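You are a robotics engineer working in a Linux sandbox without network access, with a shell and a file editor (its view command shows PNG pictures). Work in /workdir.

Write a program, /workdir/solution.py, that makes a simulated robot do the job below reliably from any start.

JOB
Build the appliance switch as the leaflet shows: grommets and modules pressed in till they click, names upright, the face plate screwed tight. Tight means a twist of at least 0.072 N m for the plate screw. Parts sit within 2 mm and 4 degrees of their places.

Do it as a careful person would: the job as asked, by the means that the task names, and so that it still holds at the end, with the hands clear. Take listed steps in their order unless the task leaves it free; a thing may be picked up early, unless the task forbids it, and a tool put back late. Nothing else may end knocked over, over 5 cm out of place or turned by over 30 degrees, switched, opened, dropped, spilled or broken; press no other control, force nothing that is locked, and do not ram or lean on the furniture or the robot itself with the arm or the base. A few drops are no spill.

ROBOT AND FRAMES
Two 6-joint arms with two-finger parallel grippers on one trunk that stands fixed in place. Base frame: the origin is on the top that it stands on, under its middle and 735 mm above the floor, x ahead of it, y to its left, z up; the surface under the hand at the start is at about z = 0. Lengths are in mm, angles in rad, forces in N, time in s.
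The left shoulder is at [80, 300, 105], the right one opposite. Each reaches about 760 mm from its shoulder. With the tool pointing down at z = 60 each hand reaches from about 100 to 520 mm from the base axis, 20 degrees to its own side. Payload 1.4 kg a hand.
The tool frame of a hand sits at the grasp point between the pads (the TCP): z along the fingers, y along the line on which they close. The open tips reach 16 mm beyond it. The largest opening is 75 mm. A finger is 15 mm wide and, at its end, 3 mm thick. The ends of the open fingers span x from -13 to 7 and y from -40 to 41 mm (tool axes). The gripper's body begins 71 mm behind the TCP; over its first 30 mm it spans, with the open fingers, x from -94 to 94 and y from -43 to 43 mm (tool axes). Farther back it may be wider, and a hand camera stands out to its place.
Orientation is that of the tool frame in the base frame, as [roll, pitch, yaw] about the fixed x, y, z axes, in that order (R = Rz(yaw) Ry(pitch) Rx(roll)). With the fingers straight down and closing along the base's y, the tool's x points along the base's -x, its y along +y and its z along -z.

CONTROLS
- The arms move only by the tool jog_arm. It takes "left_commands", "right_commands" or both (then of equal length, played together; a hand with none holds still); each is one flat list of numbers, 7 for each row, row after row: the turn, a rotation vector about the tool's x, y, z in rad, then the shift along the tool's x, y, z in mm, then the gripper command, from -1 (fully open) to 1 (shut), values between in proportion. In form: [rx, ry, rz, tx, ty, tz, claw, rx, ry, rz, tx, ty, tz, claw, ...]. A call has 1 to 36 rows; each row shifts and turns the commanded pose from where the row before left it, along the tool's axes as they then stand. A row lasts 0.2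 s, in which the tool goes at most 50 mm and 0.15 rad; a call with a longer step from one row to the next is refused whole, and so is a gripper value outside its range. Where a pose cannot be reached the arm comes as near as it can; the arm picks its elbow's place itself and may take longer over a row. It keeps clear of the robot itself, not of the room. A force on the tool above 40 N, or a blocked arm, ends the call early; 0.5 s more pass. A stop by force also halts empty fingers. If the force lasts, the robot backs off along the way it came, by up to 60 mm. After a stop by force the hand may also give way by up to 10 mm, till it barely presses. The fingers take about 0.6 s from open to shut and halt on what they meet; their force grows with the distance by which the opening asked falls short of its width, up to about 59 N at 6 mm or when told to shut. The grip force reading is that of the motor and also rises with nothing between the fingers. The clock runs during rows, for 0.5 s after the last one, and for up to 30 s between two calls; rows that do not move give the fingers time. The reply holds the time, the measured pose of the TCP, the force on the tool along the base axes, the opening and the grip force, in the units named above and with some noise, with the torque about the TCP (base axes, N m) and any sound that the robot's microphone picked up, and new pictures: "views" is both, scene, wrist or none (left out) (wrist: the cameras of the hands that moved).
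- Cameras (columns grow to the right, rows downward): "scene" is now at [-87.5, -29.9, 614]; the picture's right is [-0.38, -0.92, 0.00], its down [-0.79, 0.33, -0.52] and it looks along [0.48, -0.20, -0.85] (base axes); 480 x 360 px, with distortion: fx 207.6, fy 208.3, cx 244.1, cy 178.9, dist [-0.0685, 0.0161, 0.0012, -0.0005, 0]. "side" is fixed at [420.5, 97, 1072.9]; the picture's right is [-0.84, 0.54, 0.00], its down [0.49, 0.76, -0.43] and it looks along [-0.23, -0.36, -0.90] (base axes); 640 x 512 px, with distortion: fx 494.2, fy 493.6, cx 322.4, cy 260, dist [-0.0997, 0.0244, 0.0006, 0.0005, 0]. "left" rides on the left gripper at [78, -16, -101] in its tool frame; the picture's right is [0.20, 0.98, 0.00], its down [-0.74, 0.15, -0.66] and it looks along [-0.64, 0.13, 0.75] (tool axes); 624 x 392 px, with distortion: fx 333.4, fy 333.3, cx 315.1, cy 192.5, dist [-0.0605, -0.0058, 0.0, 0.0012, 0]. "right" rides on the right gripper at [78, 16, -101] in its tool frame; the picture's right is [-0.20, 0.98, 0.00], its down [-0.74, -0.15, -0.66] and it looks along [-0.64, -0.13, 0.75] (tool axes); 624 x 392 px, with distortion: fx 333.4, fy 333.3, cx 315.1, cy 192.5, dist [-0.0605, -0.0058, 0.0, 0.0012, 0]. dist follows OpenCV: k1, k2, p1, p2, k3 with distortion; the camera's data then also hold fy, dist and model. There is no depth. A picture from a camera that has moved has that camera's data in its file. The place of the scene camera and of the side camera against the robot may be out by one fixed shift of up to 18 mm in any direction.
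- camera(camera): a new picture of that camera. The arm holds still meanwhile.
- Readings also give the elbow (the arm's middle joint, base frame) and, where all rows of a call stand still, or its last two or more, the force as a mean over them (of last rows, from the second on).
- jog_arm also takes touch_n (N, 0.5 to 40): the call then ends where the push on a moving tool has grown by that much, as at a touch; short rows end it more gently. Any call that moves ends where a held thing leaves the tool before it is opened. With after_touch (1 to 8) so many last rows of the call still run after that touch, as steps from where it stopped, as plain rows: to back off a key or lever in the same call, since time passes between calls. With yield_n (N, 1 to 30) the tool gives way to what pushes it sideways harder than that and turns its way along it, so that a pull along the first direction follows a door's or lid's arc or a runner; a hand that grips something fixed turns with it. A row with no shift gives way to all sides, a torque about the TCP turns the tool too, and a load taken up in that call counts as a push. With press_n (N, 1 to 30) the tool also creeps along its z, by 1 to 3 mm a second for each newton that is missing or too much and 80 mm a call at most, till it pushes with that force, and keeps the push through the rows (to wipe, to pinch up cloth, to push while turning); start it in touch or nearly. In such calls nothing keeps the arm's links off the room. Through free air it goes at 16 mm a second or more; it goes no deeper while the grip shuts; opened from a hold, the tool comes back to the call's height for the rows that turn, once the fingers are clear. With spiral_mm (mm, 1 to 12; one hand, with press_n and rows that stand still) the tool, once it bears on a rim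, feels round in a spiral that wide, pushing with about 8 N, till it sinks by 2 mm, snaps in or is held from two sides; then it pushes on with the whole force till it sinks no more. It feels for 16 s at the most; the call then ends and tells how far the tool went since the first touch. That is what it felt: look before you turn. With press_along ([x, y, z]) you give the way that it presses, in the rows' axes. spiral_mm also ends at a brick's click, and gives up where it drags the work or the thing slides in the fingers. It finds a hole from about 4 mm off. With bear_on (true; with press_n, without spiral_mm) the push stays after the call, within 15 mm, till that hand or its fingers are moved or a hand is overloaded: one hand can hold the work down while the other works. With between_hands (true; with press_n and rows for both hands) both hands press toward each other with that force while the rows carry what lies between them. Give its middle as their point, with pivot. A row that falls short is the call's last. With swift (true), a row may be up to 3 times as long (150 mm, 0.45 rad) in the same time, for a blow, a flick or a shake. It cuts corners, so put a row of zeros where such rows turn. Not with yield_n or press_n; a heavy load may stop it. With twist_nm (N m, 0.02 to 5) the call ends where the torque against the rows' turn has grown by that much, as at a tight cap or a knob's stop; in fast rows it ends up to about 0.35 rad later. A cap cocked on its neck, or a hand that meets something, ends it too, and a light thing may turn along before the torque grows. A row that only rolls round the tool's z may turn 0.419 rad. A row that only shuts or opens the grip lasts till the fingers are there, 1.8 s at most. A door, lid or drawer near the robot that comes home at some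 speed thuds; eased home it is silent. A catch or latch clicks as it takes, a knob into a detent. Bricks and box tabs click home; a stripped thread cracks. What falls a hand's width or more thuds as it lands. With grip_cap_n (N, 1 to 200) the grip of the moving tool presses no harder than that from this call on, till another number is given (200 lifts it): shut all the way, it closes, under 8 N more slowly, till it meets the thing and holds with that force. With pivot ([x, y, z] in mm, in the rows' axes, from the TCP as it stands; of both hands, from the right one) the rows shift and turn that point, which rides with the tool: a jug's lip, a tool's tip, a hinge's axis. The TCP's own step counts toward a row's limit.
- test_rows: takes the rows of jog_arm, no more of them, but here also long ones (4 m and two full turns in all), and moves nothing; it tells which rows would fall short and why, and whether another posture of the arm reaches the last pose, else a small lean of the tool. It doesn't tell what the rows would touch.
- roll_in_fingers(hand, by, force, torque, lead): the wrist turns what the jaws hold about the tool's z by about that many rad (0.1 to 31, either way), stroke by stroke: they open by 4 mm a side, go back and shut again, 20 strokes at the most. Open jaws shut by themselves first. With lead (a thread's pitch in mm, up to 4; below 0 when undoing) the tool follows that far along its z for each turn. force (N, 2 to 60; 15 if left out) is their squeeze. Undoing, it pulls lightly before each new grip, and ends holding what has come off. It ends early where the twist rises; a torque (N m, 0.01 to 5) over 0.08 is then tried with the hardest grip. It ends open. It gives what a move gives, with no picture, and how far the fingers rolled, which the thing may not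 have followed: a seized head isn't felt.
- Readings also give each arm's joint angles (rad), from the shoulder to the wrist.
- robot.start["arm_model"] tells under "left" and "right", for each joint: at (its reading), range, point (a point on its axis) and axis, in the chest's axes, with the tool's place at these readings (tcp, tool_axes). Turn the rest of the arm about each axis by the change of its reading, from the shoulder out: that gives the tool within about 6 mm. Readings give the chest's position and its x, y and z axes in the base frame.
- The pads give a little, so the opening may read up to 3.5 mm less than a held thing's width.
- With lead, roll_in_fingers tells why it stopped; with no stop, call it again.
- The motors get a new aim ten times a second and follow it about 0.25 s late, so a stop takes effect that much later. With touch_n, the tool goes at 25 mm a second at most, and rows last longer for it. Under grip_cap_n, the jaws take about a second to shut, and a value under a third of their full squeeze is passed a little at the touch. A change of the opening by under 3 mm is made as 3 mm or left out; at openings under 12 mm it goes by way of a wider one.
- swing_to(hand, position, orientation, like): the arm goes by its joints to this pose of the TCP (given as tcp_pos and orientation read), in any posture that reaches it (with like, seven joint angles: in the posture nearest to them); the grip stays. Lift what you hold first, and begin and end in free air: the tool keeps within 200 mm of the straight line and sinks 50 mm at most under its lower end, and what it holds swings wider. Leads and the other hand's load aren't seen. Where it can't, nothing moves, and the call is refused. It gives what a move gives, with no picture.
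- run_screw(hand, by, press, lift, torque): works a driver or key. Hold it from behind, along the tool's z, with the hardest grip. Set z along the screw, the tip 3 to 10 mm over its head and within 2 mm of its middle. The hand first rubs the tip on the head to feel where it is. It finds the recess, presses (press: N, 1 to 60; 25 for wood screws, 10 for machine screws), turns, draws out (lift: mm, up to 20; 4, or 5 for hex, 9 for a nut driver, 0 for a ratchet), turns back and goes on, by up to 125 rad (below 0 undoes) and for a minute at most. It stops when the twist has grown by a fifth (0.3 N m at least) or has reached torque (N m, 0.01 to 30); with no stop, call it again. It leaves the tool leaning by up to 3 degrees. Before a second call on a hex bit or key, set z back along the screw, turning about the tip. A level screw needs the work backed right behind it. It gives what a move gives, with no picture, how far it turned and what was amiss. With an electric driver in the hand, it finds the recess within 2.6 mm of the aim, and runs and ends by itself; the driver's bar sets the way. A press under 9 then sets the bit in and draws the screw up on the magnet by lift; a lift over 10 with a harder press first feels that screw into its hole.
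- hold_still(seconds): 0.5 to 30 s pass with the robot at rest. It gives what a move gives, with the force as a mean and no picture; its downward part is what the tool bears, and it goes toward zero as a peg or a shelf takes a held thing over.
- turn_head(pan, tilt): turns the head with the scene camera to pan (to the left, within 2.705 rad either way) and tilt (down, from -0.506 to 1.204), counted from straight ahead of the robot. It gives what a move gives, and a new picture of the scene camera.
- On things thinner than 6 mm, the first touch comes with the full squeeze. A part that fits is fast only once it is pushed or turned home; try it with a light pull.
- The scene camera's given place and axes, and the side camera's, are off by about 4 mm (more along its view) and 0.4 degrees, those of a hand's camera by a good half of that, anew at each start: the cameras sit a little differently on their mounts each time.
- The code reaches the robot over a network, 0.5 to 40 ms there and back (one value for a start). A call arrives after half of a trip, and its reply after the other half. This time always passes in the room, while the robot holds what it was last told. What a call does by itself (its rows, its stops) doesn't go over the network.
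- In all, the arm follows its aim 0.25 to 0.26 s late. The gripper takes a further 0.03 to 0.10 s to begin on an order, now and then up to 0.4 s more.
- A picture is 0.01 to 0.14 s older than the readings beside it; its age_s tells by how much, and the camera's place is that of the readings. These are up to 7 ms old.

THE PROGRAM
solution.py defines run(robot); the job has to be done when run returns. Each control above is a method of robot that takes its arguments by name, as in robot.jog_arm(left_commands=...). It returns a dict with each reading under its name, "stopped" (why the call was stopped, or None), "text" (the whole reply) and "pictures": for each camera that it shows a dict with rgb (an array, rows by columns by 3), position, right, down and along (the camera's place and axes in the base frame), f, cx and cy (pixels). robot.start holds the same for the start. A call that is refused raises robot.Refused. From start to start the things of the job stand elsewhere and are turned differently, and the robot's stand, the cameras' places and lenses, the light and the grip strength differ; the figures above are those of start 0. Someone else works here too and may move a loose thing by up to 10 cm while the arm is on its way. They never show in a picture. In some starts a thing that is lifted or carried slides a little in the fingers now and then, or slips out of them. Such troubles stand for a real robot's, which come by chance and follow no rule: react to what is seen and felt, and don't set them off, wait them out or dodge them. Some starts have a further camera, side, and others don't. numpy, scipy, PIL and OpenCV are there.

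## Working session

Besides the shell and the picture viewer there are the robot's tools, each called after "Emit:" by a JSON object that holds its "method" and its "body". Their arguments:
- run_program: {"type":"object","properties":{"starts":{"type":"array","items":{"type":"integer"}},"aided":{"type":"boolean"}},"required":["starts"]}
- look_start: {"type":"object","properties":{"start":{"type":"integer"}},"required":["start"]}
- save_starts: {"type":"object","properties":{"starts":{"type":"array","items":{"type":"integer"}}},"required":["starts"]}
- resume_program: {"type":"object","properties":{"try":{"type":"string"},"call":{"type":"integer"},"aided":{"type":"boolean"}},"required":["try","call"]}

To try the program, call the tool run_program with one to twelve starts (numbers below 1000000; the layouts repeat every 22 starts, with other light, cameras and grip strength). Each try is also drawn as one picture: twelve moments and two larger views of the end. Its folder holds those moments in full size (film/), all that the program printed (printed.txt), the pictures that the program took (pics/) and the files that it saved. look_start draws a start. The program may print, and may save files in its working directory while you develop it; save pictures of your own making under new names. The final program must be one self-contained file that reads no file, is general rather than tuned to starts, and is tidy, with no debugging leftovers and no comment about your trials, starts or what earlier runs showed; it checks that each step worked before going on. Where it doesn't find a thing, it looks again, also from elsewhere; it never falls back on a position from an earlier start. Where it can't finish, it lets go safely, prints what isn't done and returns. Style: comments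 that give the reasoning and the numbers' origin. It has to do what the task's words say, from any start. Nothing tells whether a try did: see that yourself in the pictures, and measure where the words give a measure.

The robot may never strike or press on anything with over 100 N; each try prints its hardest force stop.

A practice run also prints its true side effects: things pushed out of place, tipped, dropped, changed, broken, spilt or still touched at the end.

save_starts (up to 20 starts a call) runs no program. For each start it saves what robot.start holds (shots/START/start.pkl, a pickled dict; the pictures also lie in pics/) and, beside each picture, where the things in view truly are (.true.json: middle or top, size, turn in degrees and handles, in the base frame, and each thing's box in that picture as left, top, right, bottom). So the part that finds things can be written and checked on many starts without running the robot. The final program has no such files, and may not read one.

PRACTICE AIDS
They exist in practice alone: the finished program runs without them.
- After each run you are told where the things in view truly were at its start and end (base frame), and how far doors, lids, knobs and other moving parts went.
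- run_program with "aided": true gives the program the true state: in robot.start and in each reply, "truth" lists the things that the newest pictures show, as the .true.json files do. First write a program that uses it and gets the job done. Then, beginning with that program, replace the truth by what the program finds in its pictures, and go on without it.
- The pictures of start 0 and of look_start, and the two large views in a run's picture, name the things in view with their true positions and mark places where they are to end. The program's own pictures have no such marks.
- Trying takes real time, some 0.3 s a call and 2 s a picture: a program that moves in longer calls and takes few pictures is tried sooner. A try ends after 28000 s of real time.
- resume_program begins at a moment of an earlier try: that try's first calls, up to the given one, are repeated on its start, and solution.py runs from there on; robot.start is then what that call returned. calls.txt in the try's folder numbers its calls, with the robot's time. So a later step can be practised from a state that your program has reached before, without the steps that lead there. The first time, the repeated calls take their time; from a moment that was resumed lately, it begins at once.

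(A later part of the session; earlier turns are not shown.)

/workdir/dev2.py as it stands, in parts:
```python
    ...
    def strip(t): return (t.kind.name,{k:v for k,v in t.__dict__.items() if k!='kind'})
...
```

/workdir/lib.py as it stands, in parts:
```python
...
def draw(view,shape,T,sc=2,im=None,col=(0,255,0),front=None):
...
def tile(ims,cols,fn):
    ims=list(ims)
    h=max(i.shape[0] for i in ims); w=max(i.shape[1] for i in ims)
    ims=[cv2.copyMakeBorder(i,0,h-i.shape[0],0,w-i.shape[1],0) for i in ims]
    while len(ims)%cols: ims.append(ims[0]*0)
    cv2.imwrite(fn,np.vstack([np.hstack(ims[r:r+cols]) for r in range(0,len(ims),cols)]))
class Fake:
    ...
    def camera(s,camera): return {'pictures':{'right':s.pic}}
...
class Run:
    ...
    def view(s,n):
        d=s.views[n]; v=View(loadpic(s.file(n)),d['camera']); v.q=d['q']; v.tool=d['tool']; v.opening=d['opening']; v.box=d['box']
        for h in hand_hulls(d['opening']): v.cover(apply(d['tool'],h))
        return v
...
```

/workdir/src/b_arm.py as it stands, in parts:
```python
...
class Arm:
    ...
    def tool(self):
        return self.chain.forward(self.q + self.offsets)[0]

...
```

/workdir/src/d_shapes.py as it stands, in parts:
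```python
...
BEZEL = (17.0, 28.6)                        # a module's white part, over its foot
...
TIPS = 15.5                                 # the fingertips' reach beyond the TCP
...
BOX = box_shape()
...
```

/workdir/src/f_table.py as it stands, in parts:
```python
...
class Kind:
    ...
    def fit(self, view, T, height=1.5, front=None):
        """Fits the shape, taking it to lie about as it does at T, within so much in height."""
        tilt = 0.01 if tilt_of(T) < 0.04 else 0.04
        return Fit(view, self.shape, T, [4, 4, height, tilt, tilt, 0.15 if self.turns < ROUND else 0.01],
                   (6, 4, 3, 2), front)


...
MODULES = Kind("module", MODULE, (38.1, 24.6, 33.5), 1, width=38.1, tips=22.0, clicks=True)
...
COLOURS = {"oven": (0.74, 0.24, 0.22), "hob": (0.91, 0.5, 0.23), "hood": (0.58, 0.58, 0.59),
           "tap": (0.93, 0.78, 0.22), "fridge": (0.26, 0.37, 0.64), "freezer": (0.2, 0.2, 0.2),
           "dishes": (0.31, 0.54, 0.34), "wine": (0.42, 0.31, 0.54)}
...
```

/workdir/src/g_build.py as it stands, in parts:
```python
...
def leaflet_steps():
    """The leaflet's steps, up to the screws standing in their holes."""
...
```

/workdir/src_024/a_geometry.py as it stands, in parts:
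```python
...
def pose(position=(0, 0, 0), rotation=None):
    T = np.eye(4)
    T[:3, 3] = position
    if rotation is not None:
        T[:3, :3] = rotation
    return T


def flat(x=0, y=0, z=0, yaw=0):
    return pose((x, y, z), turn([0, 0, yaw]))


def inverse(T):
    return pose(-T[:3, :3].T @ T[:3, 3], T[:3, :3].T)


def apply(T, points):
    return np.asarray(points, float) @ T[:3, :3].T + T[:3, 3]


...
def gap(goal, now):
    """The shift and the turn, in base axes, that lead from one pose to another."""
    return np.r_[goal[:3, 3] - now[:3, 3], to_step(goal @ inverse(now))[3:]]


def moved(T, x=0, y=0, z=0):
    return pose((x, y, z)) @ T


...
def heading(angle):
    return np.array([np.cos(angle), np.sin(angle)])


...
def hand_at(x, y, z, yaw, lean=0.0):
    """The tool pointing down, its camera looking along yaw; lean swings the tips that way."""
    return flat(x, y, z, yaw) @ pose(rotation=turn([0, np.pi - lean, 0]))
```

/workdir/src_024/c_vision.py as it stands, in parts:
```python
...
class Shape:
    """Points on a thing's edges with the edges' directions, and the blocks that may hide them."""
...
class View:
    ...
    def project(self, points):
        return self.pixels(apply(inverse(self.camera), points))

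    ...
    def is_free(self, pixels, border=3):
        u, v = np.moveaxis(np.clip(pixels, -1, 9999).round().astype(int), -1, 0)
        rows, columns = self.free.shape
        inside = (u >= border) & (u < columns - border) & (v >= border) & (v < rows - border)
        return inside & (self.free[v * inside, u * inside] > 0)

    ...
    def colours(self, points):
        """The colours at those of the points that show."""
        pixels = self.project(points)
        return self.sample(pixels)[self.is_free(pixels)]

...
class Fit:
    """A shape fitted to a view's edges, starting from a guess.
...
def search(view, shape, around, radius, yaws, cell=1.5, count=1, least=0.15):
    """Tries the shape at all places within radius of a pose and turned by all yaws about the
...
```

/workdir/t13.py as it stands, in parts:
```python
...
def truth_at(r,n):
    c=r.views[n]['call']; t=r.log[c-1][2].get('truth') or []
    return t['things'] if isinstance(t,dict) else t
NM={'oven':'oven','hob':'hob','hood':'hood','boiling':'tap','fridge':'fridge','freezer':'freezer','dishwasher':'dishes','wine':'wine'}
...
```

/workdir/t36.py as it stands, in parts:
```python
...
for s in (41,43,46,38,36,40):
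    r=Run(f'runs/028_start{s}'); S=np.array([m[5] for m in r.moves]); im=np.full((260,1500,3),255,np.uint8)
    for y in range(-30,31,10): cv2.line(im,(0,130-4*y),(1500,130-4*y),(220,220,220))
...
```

```bash
cd /workdir && awk '/== fridge/,/== zz/' runs/028_start47/notes.txt | cut -c1-140 | head -44
```

```text
[449 v116 653s] == fridge module call 449
[449 v116 653s]   plan_grasp [ 239. -664.    3.] yaw -86 z [ 0. -0. -1.] aside 0 open 52 room 25.3
[451 v117 659s]   confirm module 0.92/1.0 [-1.5  0.3  1.  -8.   3.7  2.4] [0.17 0.29 0.55]
[451 v117 659s]   plan_grasp [ 239. -664.    4.] yaw -86 z [ 0. -0. -1.] aside 0 open 52 room 25.8
[453 v118 661s]   confirm module 0.88/1.0 [-0.   1.   0.6  0.4  3.7  0.1] [0.13 0.26 0.51]
[460 v119 668s]   confirm module 0.83/1.0 [-0.4  0.1  0.7  2.1 -0.8 -0.4] [0.12 0.25 0.5 ]
[461 v119 669s]   shut_on 37.20 57.40 held [-0.8 -0.  37.1] off 2.16
[463 v120 670s]   see_held 0.89 n1 [-0.3 -0.3 -0.3  6.1 -0.9 -1.7] 37.20
[463 v120 670s]   pick done
[465 v121 677s]   see_held 0.85 n1 [ -0.   -0.1  -0.  -12.4  -0.3   1.7] 37.20
[465 v121 677s]   see_box [0.79, 0.79] [ 0.2  0.1  0.7 -1.2  4.5 -1.4]
[474 v122 699s]   see_held 0.82 n1 [-0.  -0.1  0.2 -8.1  0.1  2.4] 37.20
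[474 v122 699s]   see_box [0.78, 0.78] [ 0.   0.3  0.8  1.   3.6 -3.1]
[482 v123 719s]   see_held 0.77 n1 [ 0.1  0.1  0.2 -1.8 -0.7  1.7] 37.00
[482 v123 719s]   see_box [0.76, 0.76] [-0.1  0.8  1.   1.7  2.8 -2.2]
[482 v123 719s]   see_entry [  0.5   0.5   1.9 -11.3  -5.4  -1.6]
[485 v124 725s]   see_held 0.80 n1 [ 0.  -0.1  0.  -6.6  0.1  0.9] 37.00
[485 v124 725s]   see_box [0.75, 0.76] [ 0.2 -0.   1.2  1.5  2.9 -3.8]
[485 v124 725s]   see_entry [  0.3   0.9   1.9 -18.   -6.1   2. ]
[488 v124 734s]   line_up [ 0.4 -0.3  2.5 -2.7 -6.2  0.8] shift [0. 0.]
[490 v125 735s]   see_held 0.51 n8 [  0.6   2.7  -1.8 172.1 -36.8 -19. ] 37.00
[490 v125 735s]   see_box [0.75, 0.76] [-0.8  0.5  0.4  2.7  5.2 -2.9]
[490 v125 735s]   see_entry [ -0.2   1.9  -7.  169.6  -9.3 -24.4]
[499 v125 748s]   press [ -0.3   0.    6.3  17.6   1.1 -15.7]  F 30.70
[502 v125 751s]   insert done
[503 v126 751s]   see_box [0.8, 0.81] [-1.4  0.7  1.2  0.7  8.4 -0.9]
[505 v127 753s]   see_box [0.81, 0.81] [ 0.4 -0.   0.6  4.1  0.5 -3.1]
[505 v127 753s]   !! sits a pose is out of reach
[507 v128 755s]   see_box [0.79, 0.8] [ 0.4 -0.4  0.7  4.1  0.7 -3. ]
[509 v129 756s]   see_box [0.78, 0.79] [ 0.   1.1  0.9  4.5  1.7 -0.1]
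[509 v129 756s]   !! sits a pose is out of reach
[511 v130 758s]   see_box [0.76, 0.76] [ 0.2 -0.4  0.7  2.5  1.6 -2.4]
[513 v131 759s]   see_box [0.77, 0.78] [-0.4  0.8  0.9  3.2  3.1 -0.3]
[513 v131 759s]   !! sits a pose is out of reach
[515 v132 760s]   see_box [0.79, 0.79] [ 0.3 -0.1  0.7  2.6  1.2 -1.8]
[517 v133 762s]   see_box [0.77, 0.79] [-0.1  1.2  1.1  3.7  1.5  0.1]
[517 v133 762s]   !! sits a pose is out of reach
[519 v134 763s]   see_box [0.78, 0.78] [ 0.4 -0.1  0.7  3.   0.6 -2.5]
[521 v135 765s]   see_box [0.79, 0.79] [-0.4  1.3  0.9  2.7  2.9  0.1]
[521 v135 765s]   !! sits a pose is out of reach
[523 v136 766s]   see_box [0.79, 0.79] [ 0.2  0.4  0.7  2.5  1.7 -0.8]
[525 v137 768s]   see_box [0.78, 0.79] [0.1 1.2 1.  3.6 0.9 0.4]
[525 v137 768s]   !! sits a pose is out of reach
[527 v138 769s]   see_box [0.77, 0.77] [0.  0.4 0.5 2.6 2.5 0.1]
```

```bash
cd /workdir && cat > t33.py <<'E'
from t13 import *
r=Run('runs/028_start40'); M={m[0]:m for m in r.moves}
for i in list(range(984,1006)):
    n,k,rep=r.log[i]; t=rep.get('truth') or []; t=t['things'] if isinstance(t,dict) else t
    b=[(x['centre'],x.get('yaw')) for x in t if 'back box' in x['name'] or ('plate screw' in x['name'] and x['centre'][1]>-290)]
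    if 'right_tcp_pos' in rep: print(i+1,M[i+1][6],rep['right_tcp_pos'],rep['right_ft_force'],rep['right_opening'],b,(M[i+1][5]*1e3).round(0)[:4],(rep['stopped'] or '')[-60:-45])
r=Run('runs/028_start47')
ims=[draw(r.view(n),None,None,2)[:600,200:1100] for n in (122,124,125,126)]
r=Run('runs/028_start40')
ims+=[draw(r.view(n),None,None,2)[:600,200:1100] for n in (200,201,202,204,130)]
tile(ims,3,'v/a.png')
E
python3 t33.py | cut -c1-200
```

```text
985 35 [354.1, -237.5, 84.8] [4.8, 0.0, 2.4] 7.8 [([355.0, -235.0, 66.0], 155.0), ([355.0, -295.0, 31.0], -90.0)] [ 1.  5. -6.  1.] 
986 1 [352.3, -236.7, 83.6] [3.4, -0.3, 1.4] 21.8 [([355.0, -235.0, 66.0], 155.0), ([355.0, -295.0, 31.0], -90.0)] [ 1.  5. -6.  1.] Traceback (most recent call last):
  File "/workdir/t33.py", line 6, in <module>
    if 'right_tcp_pos' in rep: print(i+1,M[i+1][6],rep['right_tcp_pos'],rep['right_ft_force'],rep['right_opening'],b,(M[i+1][5]*1e3).round(0)[:4],(rep['stopped'] or '')[-60:-45])
                                         ~^^^^^
KeyError: 987
```

View /workdir/v/a.png

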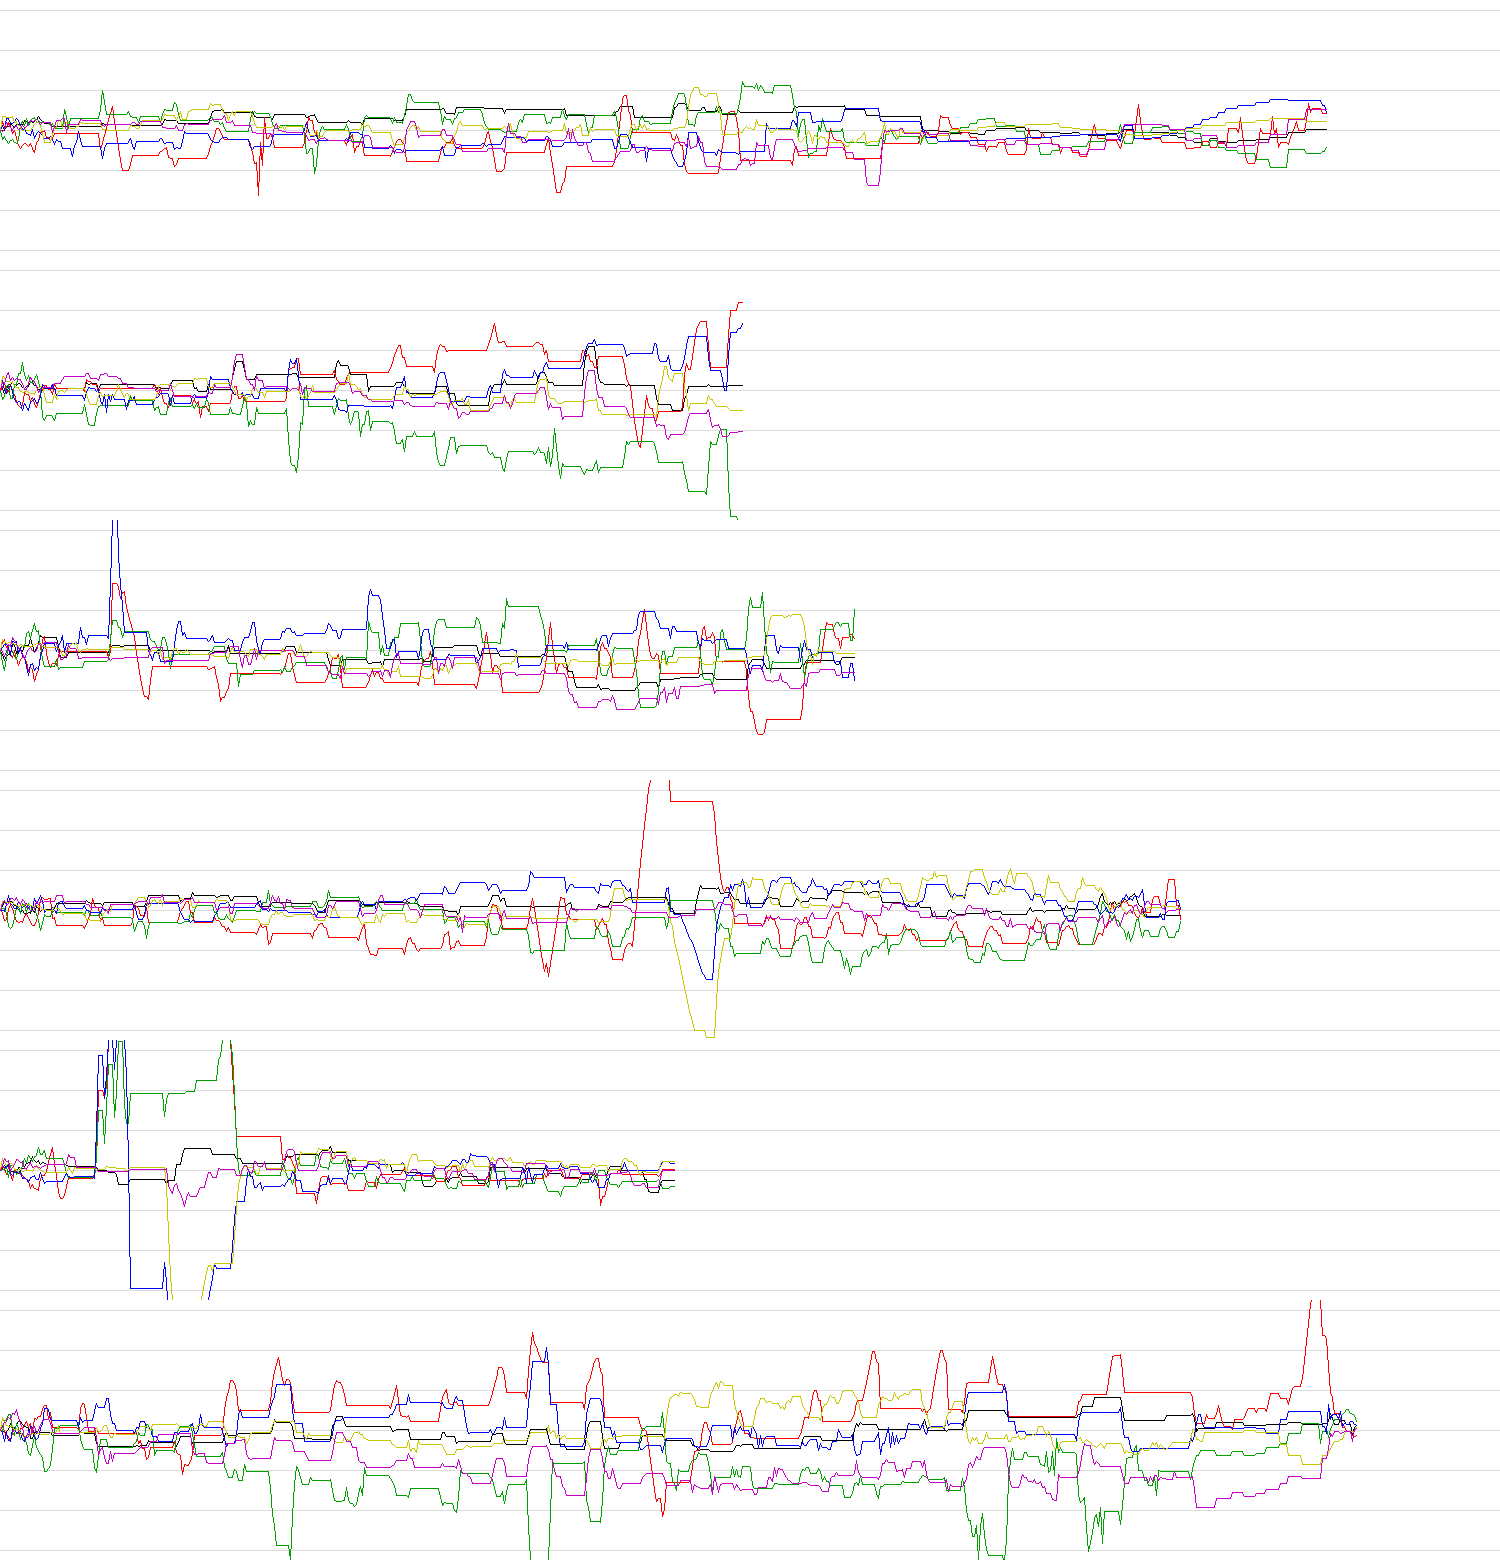

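```bash
cd /workdir && sed -i 's/print(i+1,M\[i+1\]\[6\],/print(i+1,M.get(i+1,[0]*7)[6],/; s/(M\[i+1\]\[5\]\*1e3).round(0)\[:4\],//' t33.py && python3 t33.py | cut -c1-170 && python3 -c "
import cv2; a=cv2.imread('/workdir/v/a.png'); cv2.imwrite('/workdir/v/a.png',cv2.resize(a,None,fx=.7,fy=.7,interpolation=cv2.INTER_AREA))"
```

```text
985 35 [354.1, -237.5, 84.8] [4.8, 0.0, 2.4] 7.8 [([355.0, -235.0, 66.0], 155.0), ([355.0, -295.0, 31.0], -90.0)] 
986 1 [352.3, -236.7, 83.6] [3.4, -0.3, 1.4] 21.8 [([355.0, -235.0, 66.0], 155.0), ([355.0, -295.0, 31.0], -90.0)] 
987 0 [357.4, -240.1, 84.4] [4.5, 1.8, -0.3] 21.8 [([355.0, -235.0, 66.0], 155.0), ([355.0, -295.0, 31.0], -90.0)] 
988 42 [357.5, -240.1, 87.1] [0.9, -0.3, 0.1] 21.8 [([355.0, -235.0, 66.0], 155.0), ([355.0, -295.0, 31.0], -90.0)] 
989 2 [357.5, -240.3, 86.9] [-1.0, -0.8, -0.7] 21.8 [([355.0, -235.0, 66.0], 155.0), ([355.0, -295.0, 31.0], -90.0)] 
990 1 [358.0, -240.5, 86.9] [-2.7, -0.7, -0.4] 7.8 [([355.0, -235.0, 66.0], 155.0), ([355.0, -295.0, 31.0], -90.0)] 
991 35 [354.0, -237.7, 84.3] [4.3, 0.8, 2.6] 7.8 [([355.0, -234.0, 65.0], 2.0), ([355.0, -295.0, 31.0], -90.0)] 
992 1 [353.9, -237.7, 84.4] [0.2, 0.4, 0.6] 21.8 [([355.0, -234.0, 65.0], 2.0), ([355.0, -295.0, 31.0], -90.0)] 
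993 0 [357.7, -239.9, 85.0] [4.4, 0.8, 0.7] 21.8 [([355.0, -234.0, 65.0], 2.0), ([355.0, -295.0, 31.0], -90.0)] 
994 42 [357.7, -240.1, 87.8] [-5.3, -0.3, -1.5] 21.8 [([355.0, -234.0, 65.0], 2.0), ([355.0, -295.0, 31.0], -90.0)] 
995 2 [357.8, -240.5, 87.2] [-0.5, 0.1, 1.0] 21.8 [([355.0, -234.0, 65.0], 2.0), ([355.0, -295.0, 31.0], -90.0)] 
996 2 [357.8, -240.3, 87.1] [-1.0, -0.5, 2.3] 21.8 [([355.0, -234.0, 65.0], 2.0), ([355.0, -295.0, 31.0], -90.0)] 
997 2 [357.5, -240.4, 86.4] [-2.0, -0.8, -0.2] 21.8 [([355.0, -234.0, 65.0], 2.0), ([355.0, -295.0, 31.0], -90.0)] 
998 1 [358.0, -240.5, 84.8] [-4.2, -0.1, 0.0] 7.8 [([355.0, -234.0, 65.0], 2.0), ([355.0, -295.0, 31.0], -90.0)] 
999 35 [353.9, -238.0, 82.6] [4.4, 1.2, 0.6] 7.8 [([355.0, -234.0, 65.0], -144.0), ([355.0, -295.0, 31.0], -90.0)] 
1000 1 [374.9, -239.8, 102.4] [11.3, -3.6, 14.9] 21.8 [([367.0, -233.0, 65.0], -146.0), ([365.0, -294.0, 31.0], -92.0)] 
1001 0 [363.5, -240.5, 85.1] [5.8, 0.9, 1.9] 21.8 [([367.0, -233.0, 65.0], -145.0), ([365.0, -294.0, 31.0], -92.0)] 
1002 42 [362.7, -239.8, 85.9] [-5.0, -1.2, -1.3] 21.8 [([367.0, -233.0, 65.0], -145.0), ([365.0, -294.0, 31.0], -92.0)] 
1003 1 [367.8, -239.5, 86.0] [-2.2, 0.1, 0.0] 7.8 [([366.0, -233.0, 65.0], -145.0), ([365.0, -293.0, 31.0], -92.0)] 
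1004 35 [363.5, -236.4, 83.7] [4.5, 1.2, 1.4] 7.8 [([366.0, -233.0, 65.0], 55.0), ([364.0, -293.0, 31.0], -92.0)] 
1005 1 [362.5, -236.3, 82.9] [4.6, 1.1, 0.8] 21.8 [([366.0, -233.0, 65.0], 55.0), ([364.0, -293.0, 31.0], -92.0)] 
1006 0 [362.1, -239.8, 85.0] [4.3, 1.6, 0.1] 21.8 [([366.0, -233.0, 65.0], 74.0), ([364.0, -293.0, 31.0], -92.0)] 
```

View /workdir/v/a.png

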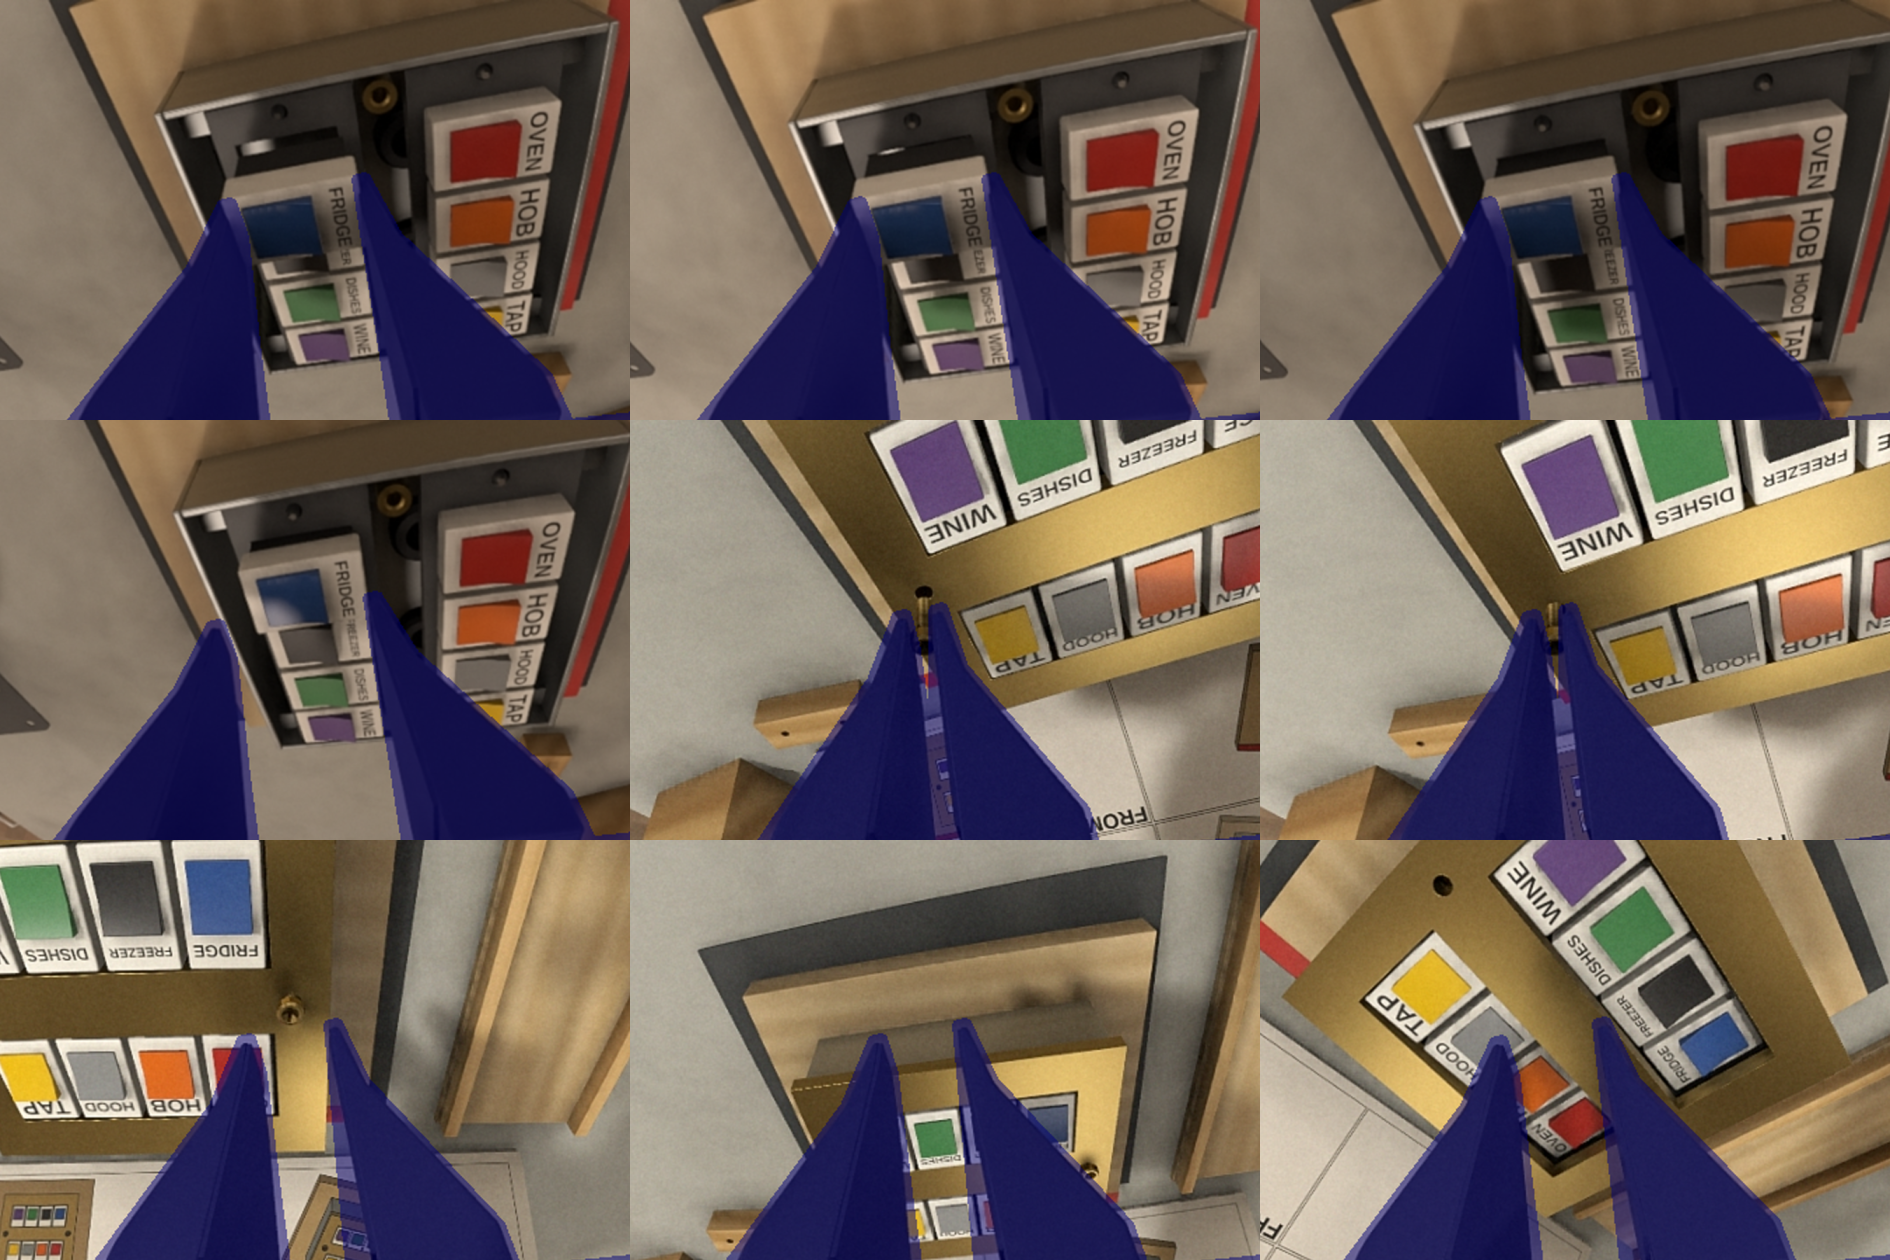

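```bash
cd /workdir && cat > t37.py <<'E'
import re,glob,sys,numpy as np
for d in sorted(glob.glob(sys.argv[1])):
    t='';first=0
    for l in open(d+'/notes.txt'):
        m=re.search(r'== (.*) call',l)
        if m: t=m[1]
        if 'shut_on' in l: first=1
        m=re.search(r'(v\d+).*see_held (\S+) n(\d+) \[([^\]]*)\] (\S+)',l)
        if m:
            x=np.array(m[4].split(),float)
            if (abs(x[:3]).max()>1.6 or abs(x[3:]).max()>45) and not (first and 'screw' in t): print(d[-2:],t,m[1],'first' if first else '',m[2],x,m[5])
            first=0
        if 'left the' in l: print(d[-2:],t,l[:110].strip())
E
python3 t37.py 'runs/028_start*' | cut -c1-130
```

```text
33 left grommet v37  0.76 [  0.5   2.7  -4.9 105.7  -9.2  -1. ] 24.40
33 hood module v85  0.67 [  0.6   3.8  -3.1 228.7   4.9   7.7] 37.00
34 hood module v68 first 0.86 [ -0.6  -0.8   2.2 -20.   14.5   9.8] 37.30
34 oven module v90  0.50 [  0.8  -1.9  -0.8 -45.  -34.3   4.7] 37.00
34 left screw v141  0.45 [  -2.9   -6.7   -4.2 -213.8  128.6    7.8] 7.60
38 tap module v67  0.60 [  0.4   0.9  -0.6  57.5 -15.8  -7.9] 37.00
38 freezer module v118  0.58 [  0.5   2.4  -0.5 107.3 -24.1 -13.8] 37.00
38 face plate v155 first 0.95 [  0.4   0.3  -0.9   6.1 -63.7  -4.1] 23.50
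38 face plate v198 first 0.52 [-0.3  0.2 -0.3 -1.2 85.5  1. ] 23.50
38 left screw v280  0.57 [  -2.3   -4.1    0.7 -226.7  117.7   11.2] 7.70
40 right screw v200  0.85 [  1.2   0.2   0.1  15.8 -56.3  -0.3] 7.80
40 right screw v201  0.00 [ -2.8  -0.4  -2.2  -1.3 182.6   0.2] 7.80
41 left screw v143  0.00 [ -3.9   0.4   0.8 199.7 237.8   3.9] 7.60
41 right screw v152  0.62 [-1.1  0.1 -0.3  6.4 52.9  0.3] 7.60
41 right screw v155  1.00 [  0.    3.8   0.  201.   -6.6  -0.9] 7.60
41 right screw v156  0.36 [  0.3  -3.3   0.7  -1.4 -29.8   0.2] 7.60
41 right screw v160  0.00 [   3.4   -0.7    1.5    2.7 -177.8    0.5] 7.60
42 left grommet v31  0.76 [ 5.000e-01 -5.400e+00 -1.030e+01 -2.039e+02 -7.000e-01  1.000e-01] 23.90
42 tap module v81  0.57 [  0.7   0.9   3.2 -25.2 -20.6   4.8] 36.90
42 oven module v110  0.66 [  0.8  -1.2   0.4 -49.1 -19.    1. ] 36.90
42 face plate [610 v167 915s]   !! send stopped in row 4 (right hand): the held thing left the tool; the commanded pose is n
42 left screw v176  0.68 [  -0.6   -3.2   -0.3 -199.1   -9.3    1.8] 8.00
43 hood module v68 first 0.93 [-1.6 -1.   0.6 -1.1 54.1 18.3] 37.50
43 left screw v136  0.71 [  -2.7   -7.3   -3.7 -208.6  128.1    8.1] 7.80
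46 tap module v69  0.57 [  0.9   2.4   1.5  61.2 -13.9   5. ] 37.00
46 left screw v146  0.56 [  -3.3   -5.6    1.2 -159.   194.8   -3.6] 7.70
47 hood module v69 first 0.91 [ -0.   -0.6   2.  -18.7 -13.1   2.1] 37.00
47 fridge module v125  0.51 [  0.6   2.7  -1.8 172.1 -36.8 -19. ] 37.00
```

```bash
cd /workdir && grep -E "freezer [0-9]" runs/028_start42/notes.txt | head -2; awk '/== freezer/,/== fridge/' runs/028_start42/notes.txt | grep -v see_box | cut -c1-130 | head -12; awk '/== face plate/,/== left screw/' runs/028_start42/notes.txt | cut -c1-130 | tail -12; cat > t33.py <<'E'
from t13 import *
r=Run('runs/028_start33')
for i in range(len(r.log)-8,len(r.log)):
    n,k,rep=r.log[i]; t=rep.get('truth') or []; t=t['things'] if isinstance(t,dict) else t
    print(i+1,n,rep.get('right_tcp_pos'),rep.get('right_opening'),[(x['centre'],x.get('yaw')) for x in t if 'back box' in x['name']])
r=Run('runs/028_start42')
print([(x['centre'],x['yaw']) for x in truth_at(r,12) if 'freezer' in x['name']])
E
python3 t33.py; tail -3 runs/028_start33/printed.txt | cut -c1-200
```

```text
      module [ 304. -518.    1.] -13 m1.00 freezer 0.05 n5 
[452 v129 697s] == freezer module call 452
[452 v129 697s]   plan_grasp [ 305. -521.    1.] yaw -103 z [ 0. -0. -1.] aside 0 open 52 room 23.3
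[454 v130 700s]   confirm module 0.87/1.0 [ -0.3   2.    0.4 -15.1   2.1  -0.6] [0.15 0.14 0.14]
[454 v130 700s]   plan_grasp [ 304. -519.    2.] yaw 76 z [ 0. -0. -1.] aside 0 open 52 room 24.1
[457 v131 711s]   confirm module 0.89/1.0 [ 1.3  0.6  0.2  0.5 -2.4  1.7] [0.16 0.15 0.16]
[463 v132 717s]   confirm module 0.83/1.0 [ 0.7  1.2  0.3  0.8  0.4 -3.3] [0.13 0.12 0.12]
[464 v132 718s]   shut_on 36.90 60.00 held [-2.   0.  38.3] off -0.12
[466 v133 719s]   see_held 0.82 n1 [-0.2  0.5  0.8 -5.6  0.5  3.1] 36.90
[466 v133 719s]   pick done
[469 v134 729s]   see_held 0.82 n1 [ 0.1  0.2  0.2  3.4 -3.   0.5] 36.90
[472 v135 735s]   see_held 0.67 n8 [-0.   0.  -0.   1.  -0.9  0.3] 36.90
[475 v136 742s]   see_held 0.57 n8 [ 0.  -0.  -0.   0.6 -0.2  1.6] 36.90
[594 v163 901s]   plan_grasp [381. -89.  19.] yaw 90 z [ 0. -0. -1.] aside 0 open 38 room 17.3
[596 v164 903s]   confirm face plate 0.88/0.6 [-0.6 -0.3 -0.2 14.1  2.8  1.1] 
[602 v165 908s]   confirm face plate 0.87/0.6 [-0.1  0.6  1.3 16.3 -2.2  0.7] 
[606 v166 911s]   confirm face plate 0.84/0.6 [ 0.1 -0.9 -0.4 14.5  2.3 -0.1] 
[607 v166 912s]   shut_on 23.60 60.00 held [ 0.8  0.  15.4] off 1.86
[609 v167 914s]   see_held 0.97 n1 [  0.1  -0.4   0.6 -17.6  -6.7  -0.5] 23.60
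[609 v167 914s]   pick done
[610 v167 915s]   !! send stopped in row 4 (right hand): the held thing left the tool; the commanded pose is now the measured one
[613 v168 919s]   see_box [0.83, 0.83] [ 1.3  0.9 -0.2 14.6 -1.3 -8. ]
[615 v169 922s]   see_box [0.88, 0.88] [ 1.2  0.3  0.5  9.8 -4.8 -7.2]
[615 v169 922s]   sits True 0.76/0.5 [-0.   2.2 -2.  -4.2  7.3 -2. ]
[615 v169 922s] == left screw call 615
276 jog_arm [392.3, -583.4, 42.8] 37.0 []
277 jog_arm [391.6, -582.9, 38.1] 37.0 []
278 jog_arm [392.2, -583.2, 38.7] 47.9 []
279 jog_arm [393.0, -583.9, 51.0] 47.9 []
280 jog_arm [393.0, -584.0, 114.1] 47.9 []
281 jog_arm [393.8, -584.7, 126.3] 47.9 []
282 jog_arm [394.1, -584.4, 127.2] 47.9 []
283 jog_arm [187.0, -546.1, 141.0] 74.9 []
[([308.0, -516.0, 17.0], -104.0)]
left grommet: it stands on the rim
right grommet: it stands on the rim
Stopped: row 1 steps farther than a row can; nothing moved. Not done: hood module, hob module, oven module, wine module, dishes module, freezer module, fridge module, face plate, left screw, right scr
```

```bash
cd /workdir && cat > t38.py <<'E'
from t13 import *
import re
def way(view,T):
    high=BEZEL[1]
    name,rocker=(view.colours(apply(T,[(s*x,y,z) for x in(9.5,11,12.5) for y in range(-7,8,2)])) for s,z in((1,high),(-1,high+1.5)))
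    if min(len(name),len(rocker))<12: return 0
    a,b=np.percentile(name.min(1),80),np.percentile(rocker.min(1),80)
    return (a-b)/max(a,b,.05)
res=[]
for d in sorted(glob.glob('runs/028_start*')):
    r=Run(d)
    for n in range(8,min(len(r.views),125)):
        tt=[x for x in truth_at(r,n) if 'switch module' in x['name'] and x['foot_top_z'][0]<2 and x['tilt']<3]
        if not tt or (n>17 and n%3): continue
        v=r.view(n); sh=v.box@inverse(flat(355,-295))
        for x in tt:
            T=sh@flat(*x['centre'][:2],0,np.radians(x['yaw']+90))
            if not v.is_free(v.project(apply(T,(0,0,28)))[None])[0] or np.linalg.norm(v.camera[:3,3]-T[:3,3])>420: continue
            f=MODULES.fit(v,T)
            if f.match<.74 or f.shown<.6: continue
            g=MODULES.fit(v,f.pose@flat(yaw=np.pi))
            res.append((NM[x['name'].split()[0]],way(v,f.pose),way(v,g.pose),f.match-g.match))
for nm in COLOURS:
    a=np.array([x[1:] for x in res if x[0]==nm]); print(nm,len(a),'true',np.percentile(a[:,0],[0,3,50]),'flip',np.percentile(a[:,1],[50,97,100]),'dmatch',np.percentile(a[:,2],[0,3,50]),'sum',np.percentile(a[:,0]-a[:,1]+a[:,2],[0,3]))
E
python3 t38.py
```

```text
oven 49 true [0.   0.   0.66] flip [-0.68  0.    0.  ] dmatch [-0.03 -0.01  0.07] sum [0.04 0.13]
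hob 42 true [0.   0.   0.66] flip [-0.7  0.   0. ] dmatch [-0.16 -0.09  0.05] sum [0.03 0.05]
hood 23 true [-0.01 -0.    0.25] flip [-0.26  0.    0.  ] dmatch [-0.09 -0.03  0.08] sum [-0.1  -0.04]
tap 42 true [0.   0.08 0.65] flip [-0.7 -0.1  0. ] dmatch [-0.03 -0.03  0.1 ] sum [0.02 0.23]
fridge 35 true [0.   0.32 0.61] flip [-0.57 -0.3   0.  ] dmatch [-0.09 -0.07  0.07] sum [-0.01  0.7 ]
freezer 64 true [0.   0.   0.67] flip [-0.65  0.    0.  ] dmatch [-0.17 -0.15  0.05] sum [0.03 0.05]
dishes 58 true [0.   0.   0.55] flip [-0.56  0.    0.  ] dmatch [-0.11 -0.04  0.06] sum [-0.04  0.02]
wine 51 true [-0.27 -0.12  0.49] flip [-0.53  0.09  0.18] dmatch [-0.11 -0.06  0.1 ] sum [-0.54 -0.08]
```

```bash
cd /workdir && cat > t39.py <<'E'
from t13 import *
import re,collections
steps=leaflet_steps(); titles=[s.title for s in steps]; rng=np.random.default_rng(0)
R=collections.defaultdict(list)
for s in (34,38,40,41,43,46,47):
    d=f'runs/028_start{s}'; r=Run(d); k=0; cnt=collections.Counter()
    for l in open(d+'/notes.txt'):
        m=re.search(r'== (.*) call',l)
        if m: k=titles.index(m[1].replace('tighten ','')); tight='tighten' in l
        m=re.search(r' v(\d+) .*see_box',l)
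        if not m or cnt[k]>=3: continue
        cnt[k]+=1
        v=r.view(int(m[1])); st=steps[k]; built=Shape((BOX,np.eye(4)),*[(x.kind.shape,x.seat) for x in steps[:min(k,13)]])
        G=v.tool@inverse(hand_at(0,0,st.kind.tips,-np.pi/2)@pose((0,0,-TIPS))); front=Shape((st.kind.shape,G))
        def verdict(T):
            return Fit(v,BOX,T,[.3]*3+[1e-3]*3,(2,),Shape((front,np.eye(4)),(built,T)))
        f=Fit(v,built,v.box,[1.5]*3+[.006]*3,front=front); b=verdict(f.pose); fal=[(0,0)]
        for _ in range(4):
            a=rng.uniform(0,6.3); T=moved(v.box,*(rng.uniform(6,40)*heading(a)))@flat(yaw=rng.normal()*.05)
            g=Fit(v,built,T,[3]*3+[.012]*3,(12,8,6,4,3,2),front)
            if np.linalg.norm(gap(g.pose,f.pose)[:3])>2.5: fal.append((g.match,verdict(g.pose).match))
        R[st.kind.name+(' late' if 8<=k<12 else '')].append((f.match,b.match,b.shown,*np.max(fal,0)))
for k,a in R.items():
    a=np.array(a); print(f'{k:12}',len(a),'whole',np.percentile(a[:,0],[0,5,50]),'box',np.percentile(a[:,1],[0,5,50]),'shown',a[:,2].min().round(2),'| false whole',np.percentile(a[:,3],[50,95,100]),'box',np.percentile(a[:,4],[50,95,100]))
E
time python3 t39.py
```

```text
grommet      42 whole [0.66 0.86 0.93] box [0.75 0.86 0.93] shown 0.55 | false whole [0.41 0.59 0.64] box [0.42 0.58 0.66]
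yoke         42 whole [0.84 0.86 0.93] box [0.84 0.85 0.93] shown 0.26 | false whole [0.42 0.69 0.77] box [0.46 0.88 0.91]
module       84 whole [0.79 0.83 0.89] box [0.84 0.88 0.97] shown 0.28 | false whole [0.46 0.69 0.76] box [0.5  0.81 0.86]
module late  84 whole [0.69 0.76 0.83] box [0.74 0.84 0.92] shown 0.3 | false whole [0.43 0.62 0.71] box [0.47 0.76 0.89]
face plate   18 whole [0.59 0.66 0.78] box [0.   0.   0.89] shown 0.01 | false whole [0.45 0.64 0.78] box [0.64 0.84 0.9 ]
screw        17 whole [0.6  0.6  0.77] box [0.77 0.88 0.98] shown 0.07 | false whole [0.39 0.59 0.6 ] box [0.52 0.97 1.  ]
real	3m46.153s
user	3m43.423s
sys	0m0.816s
```

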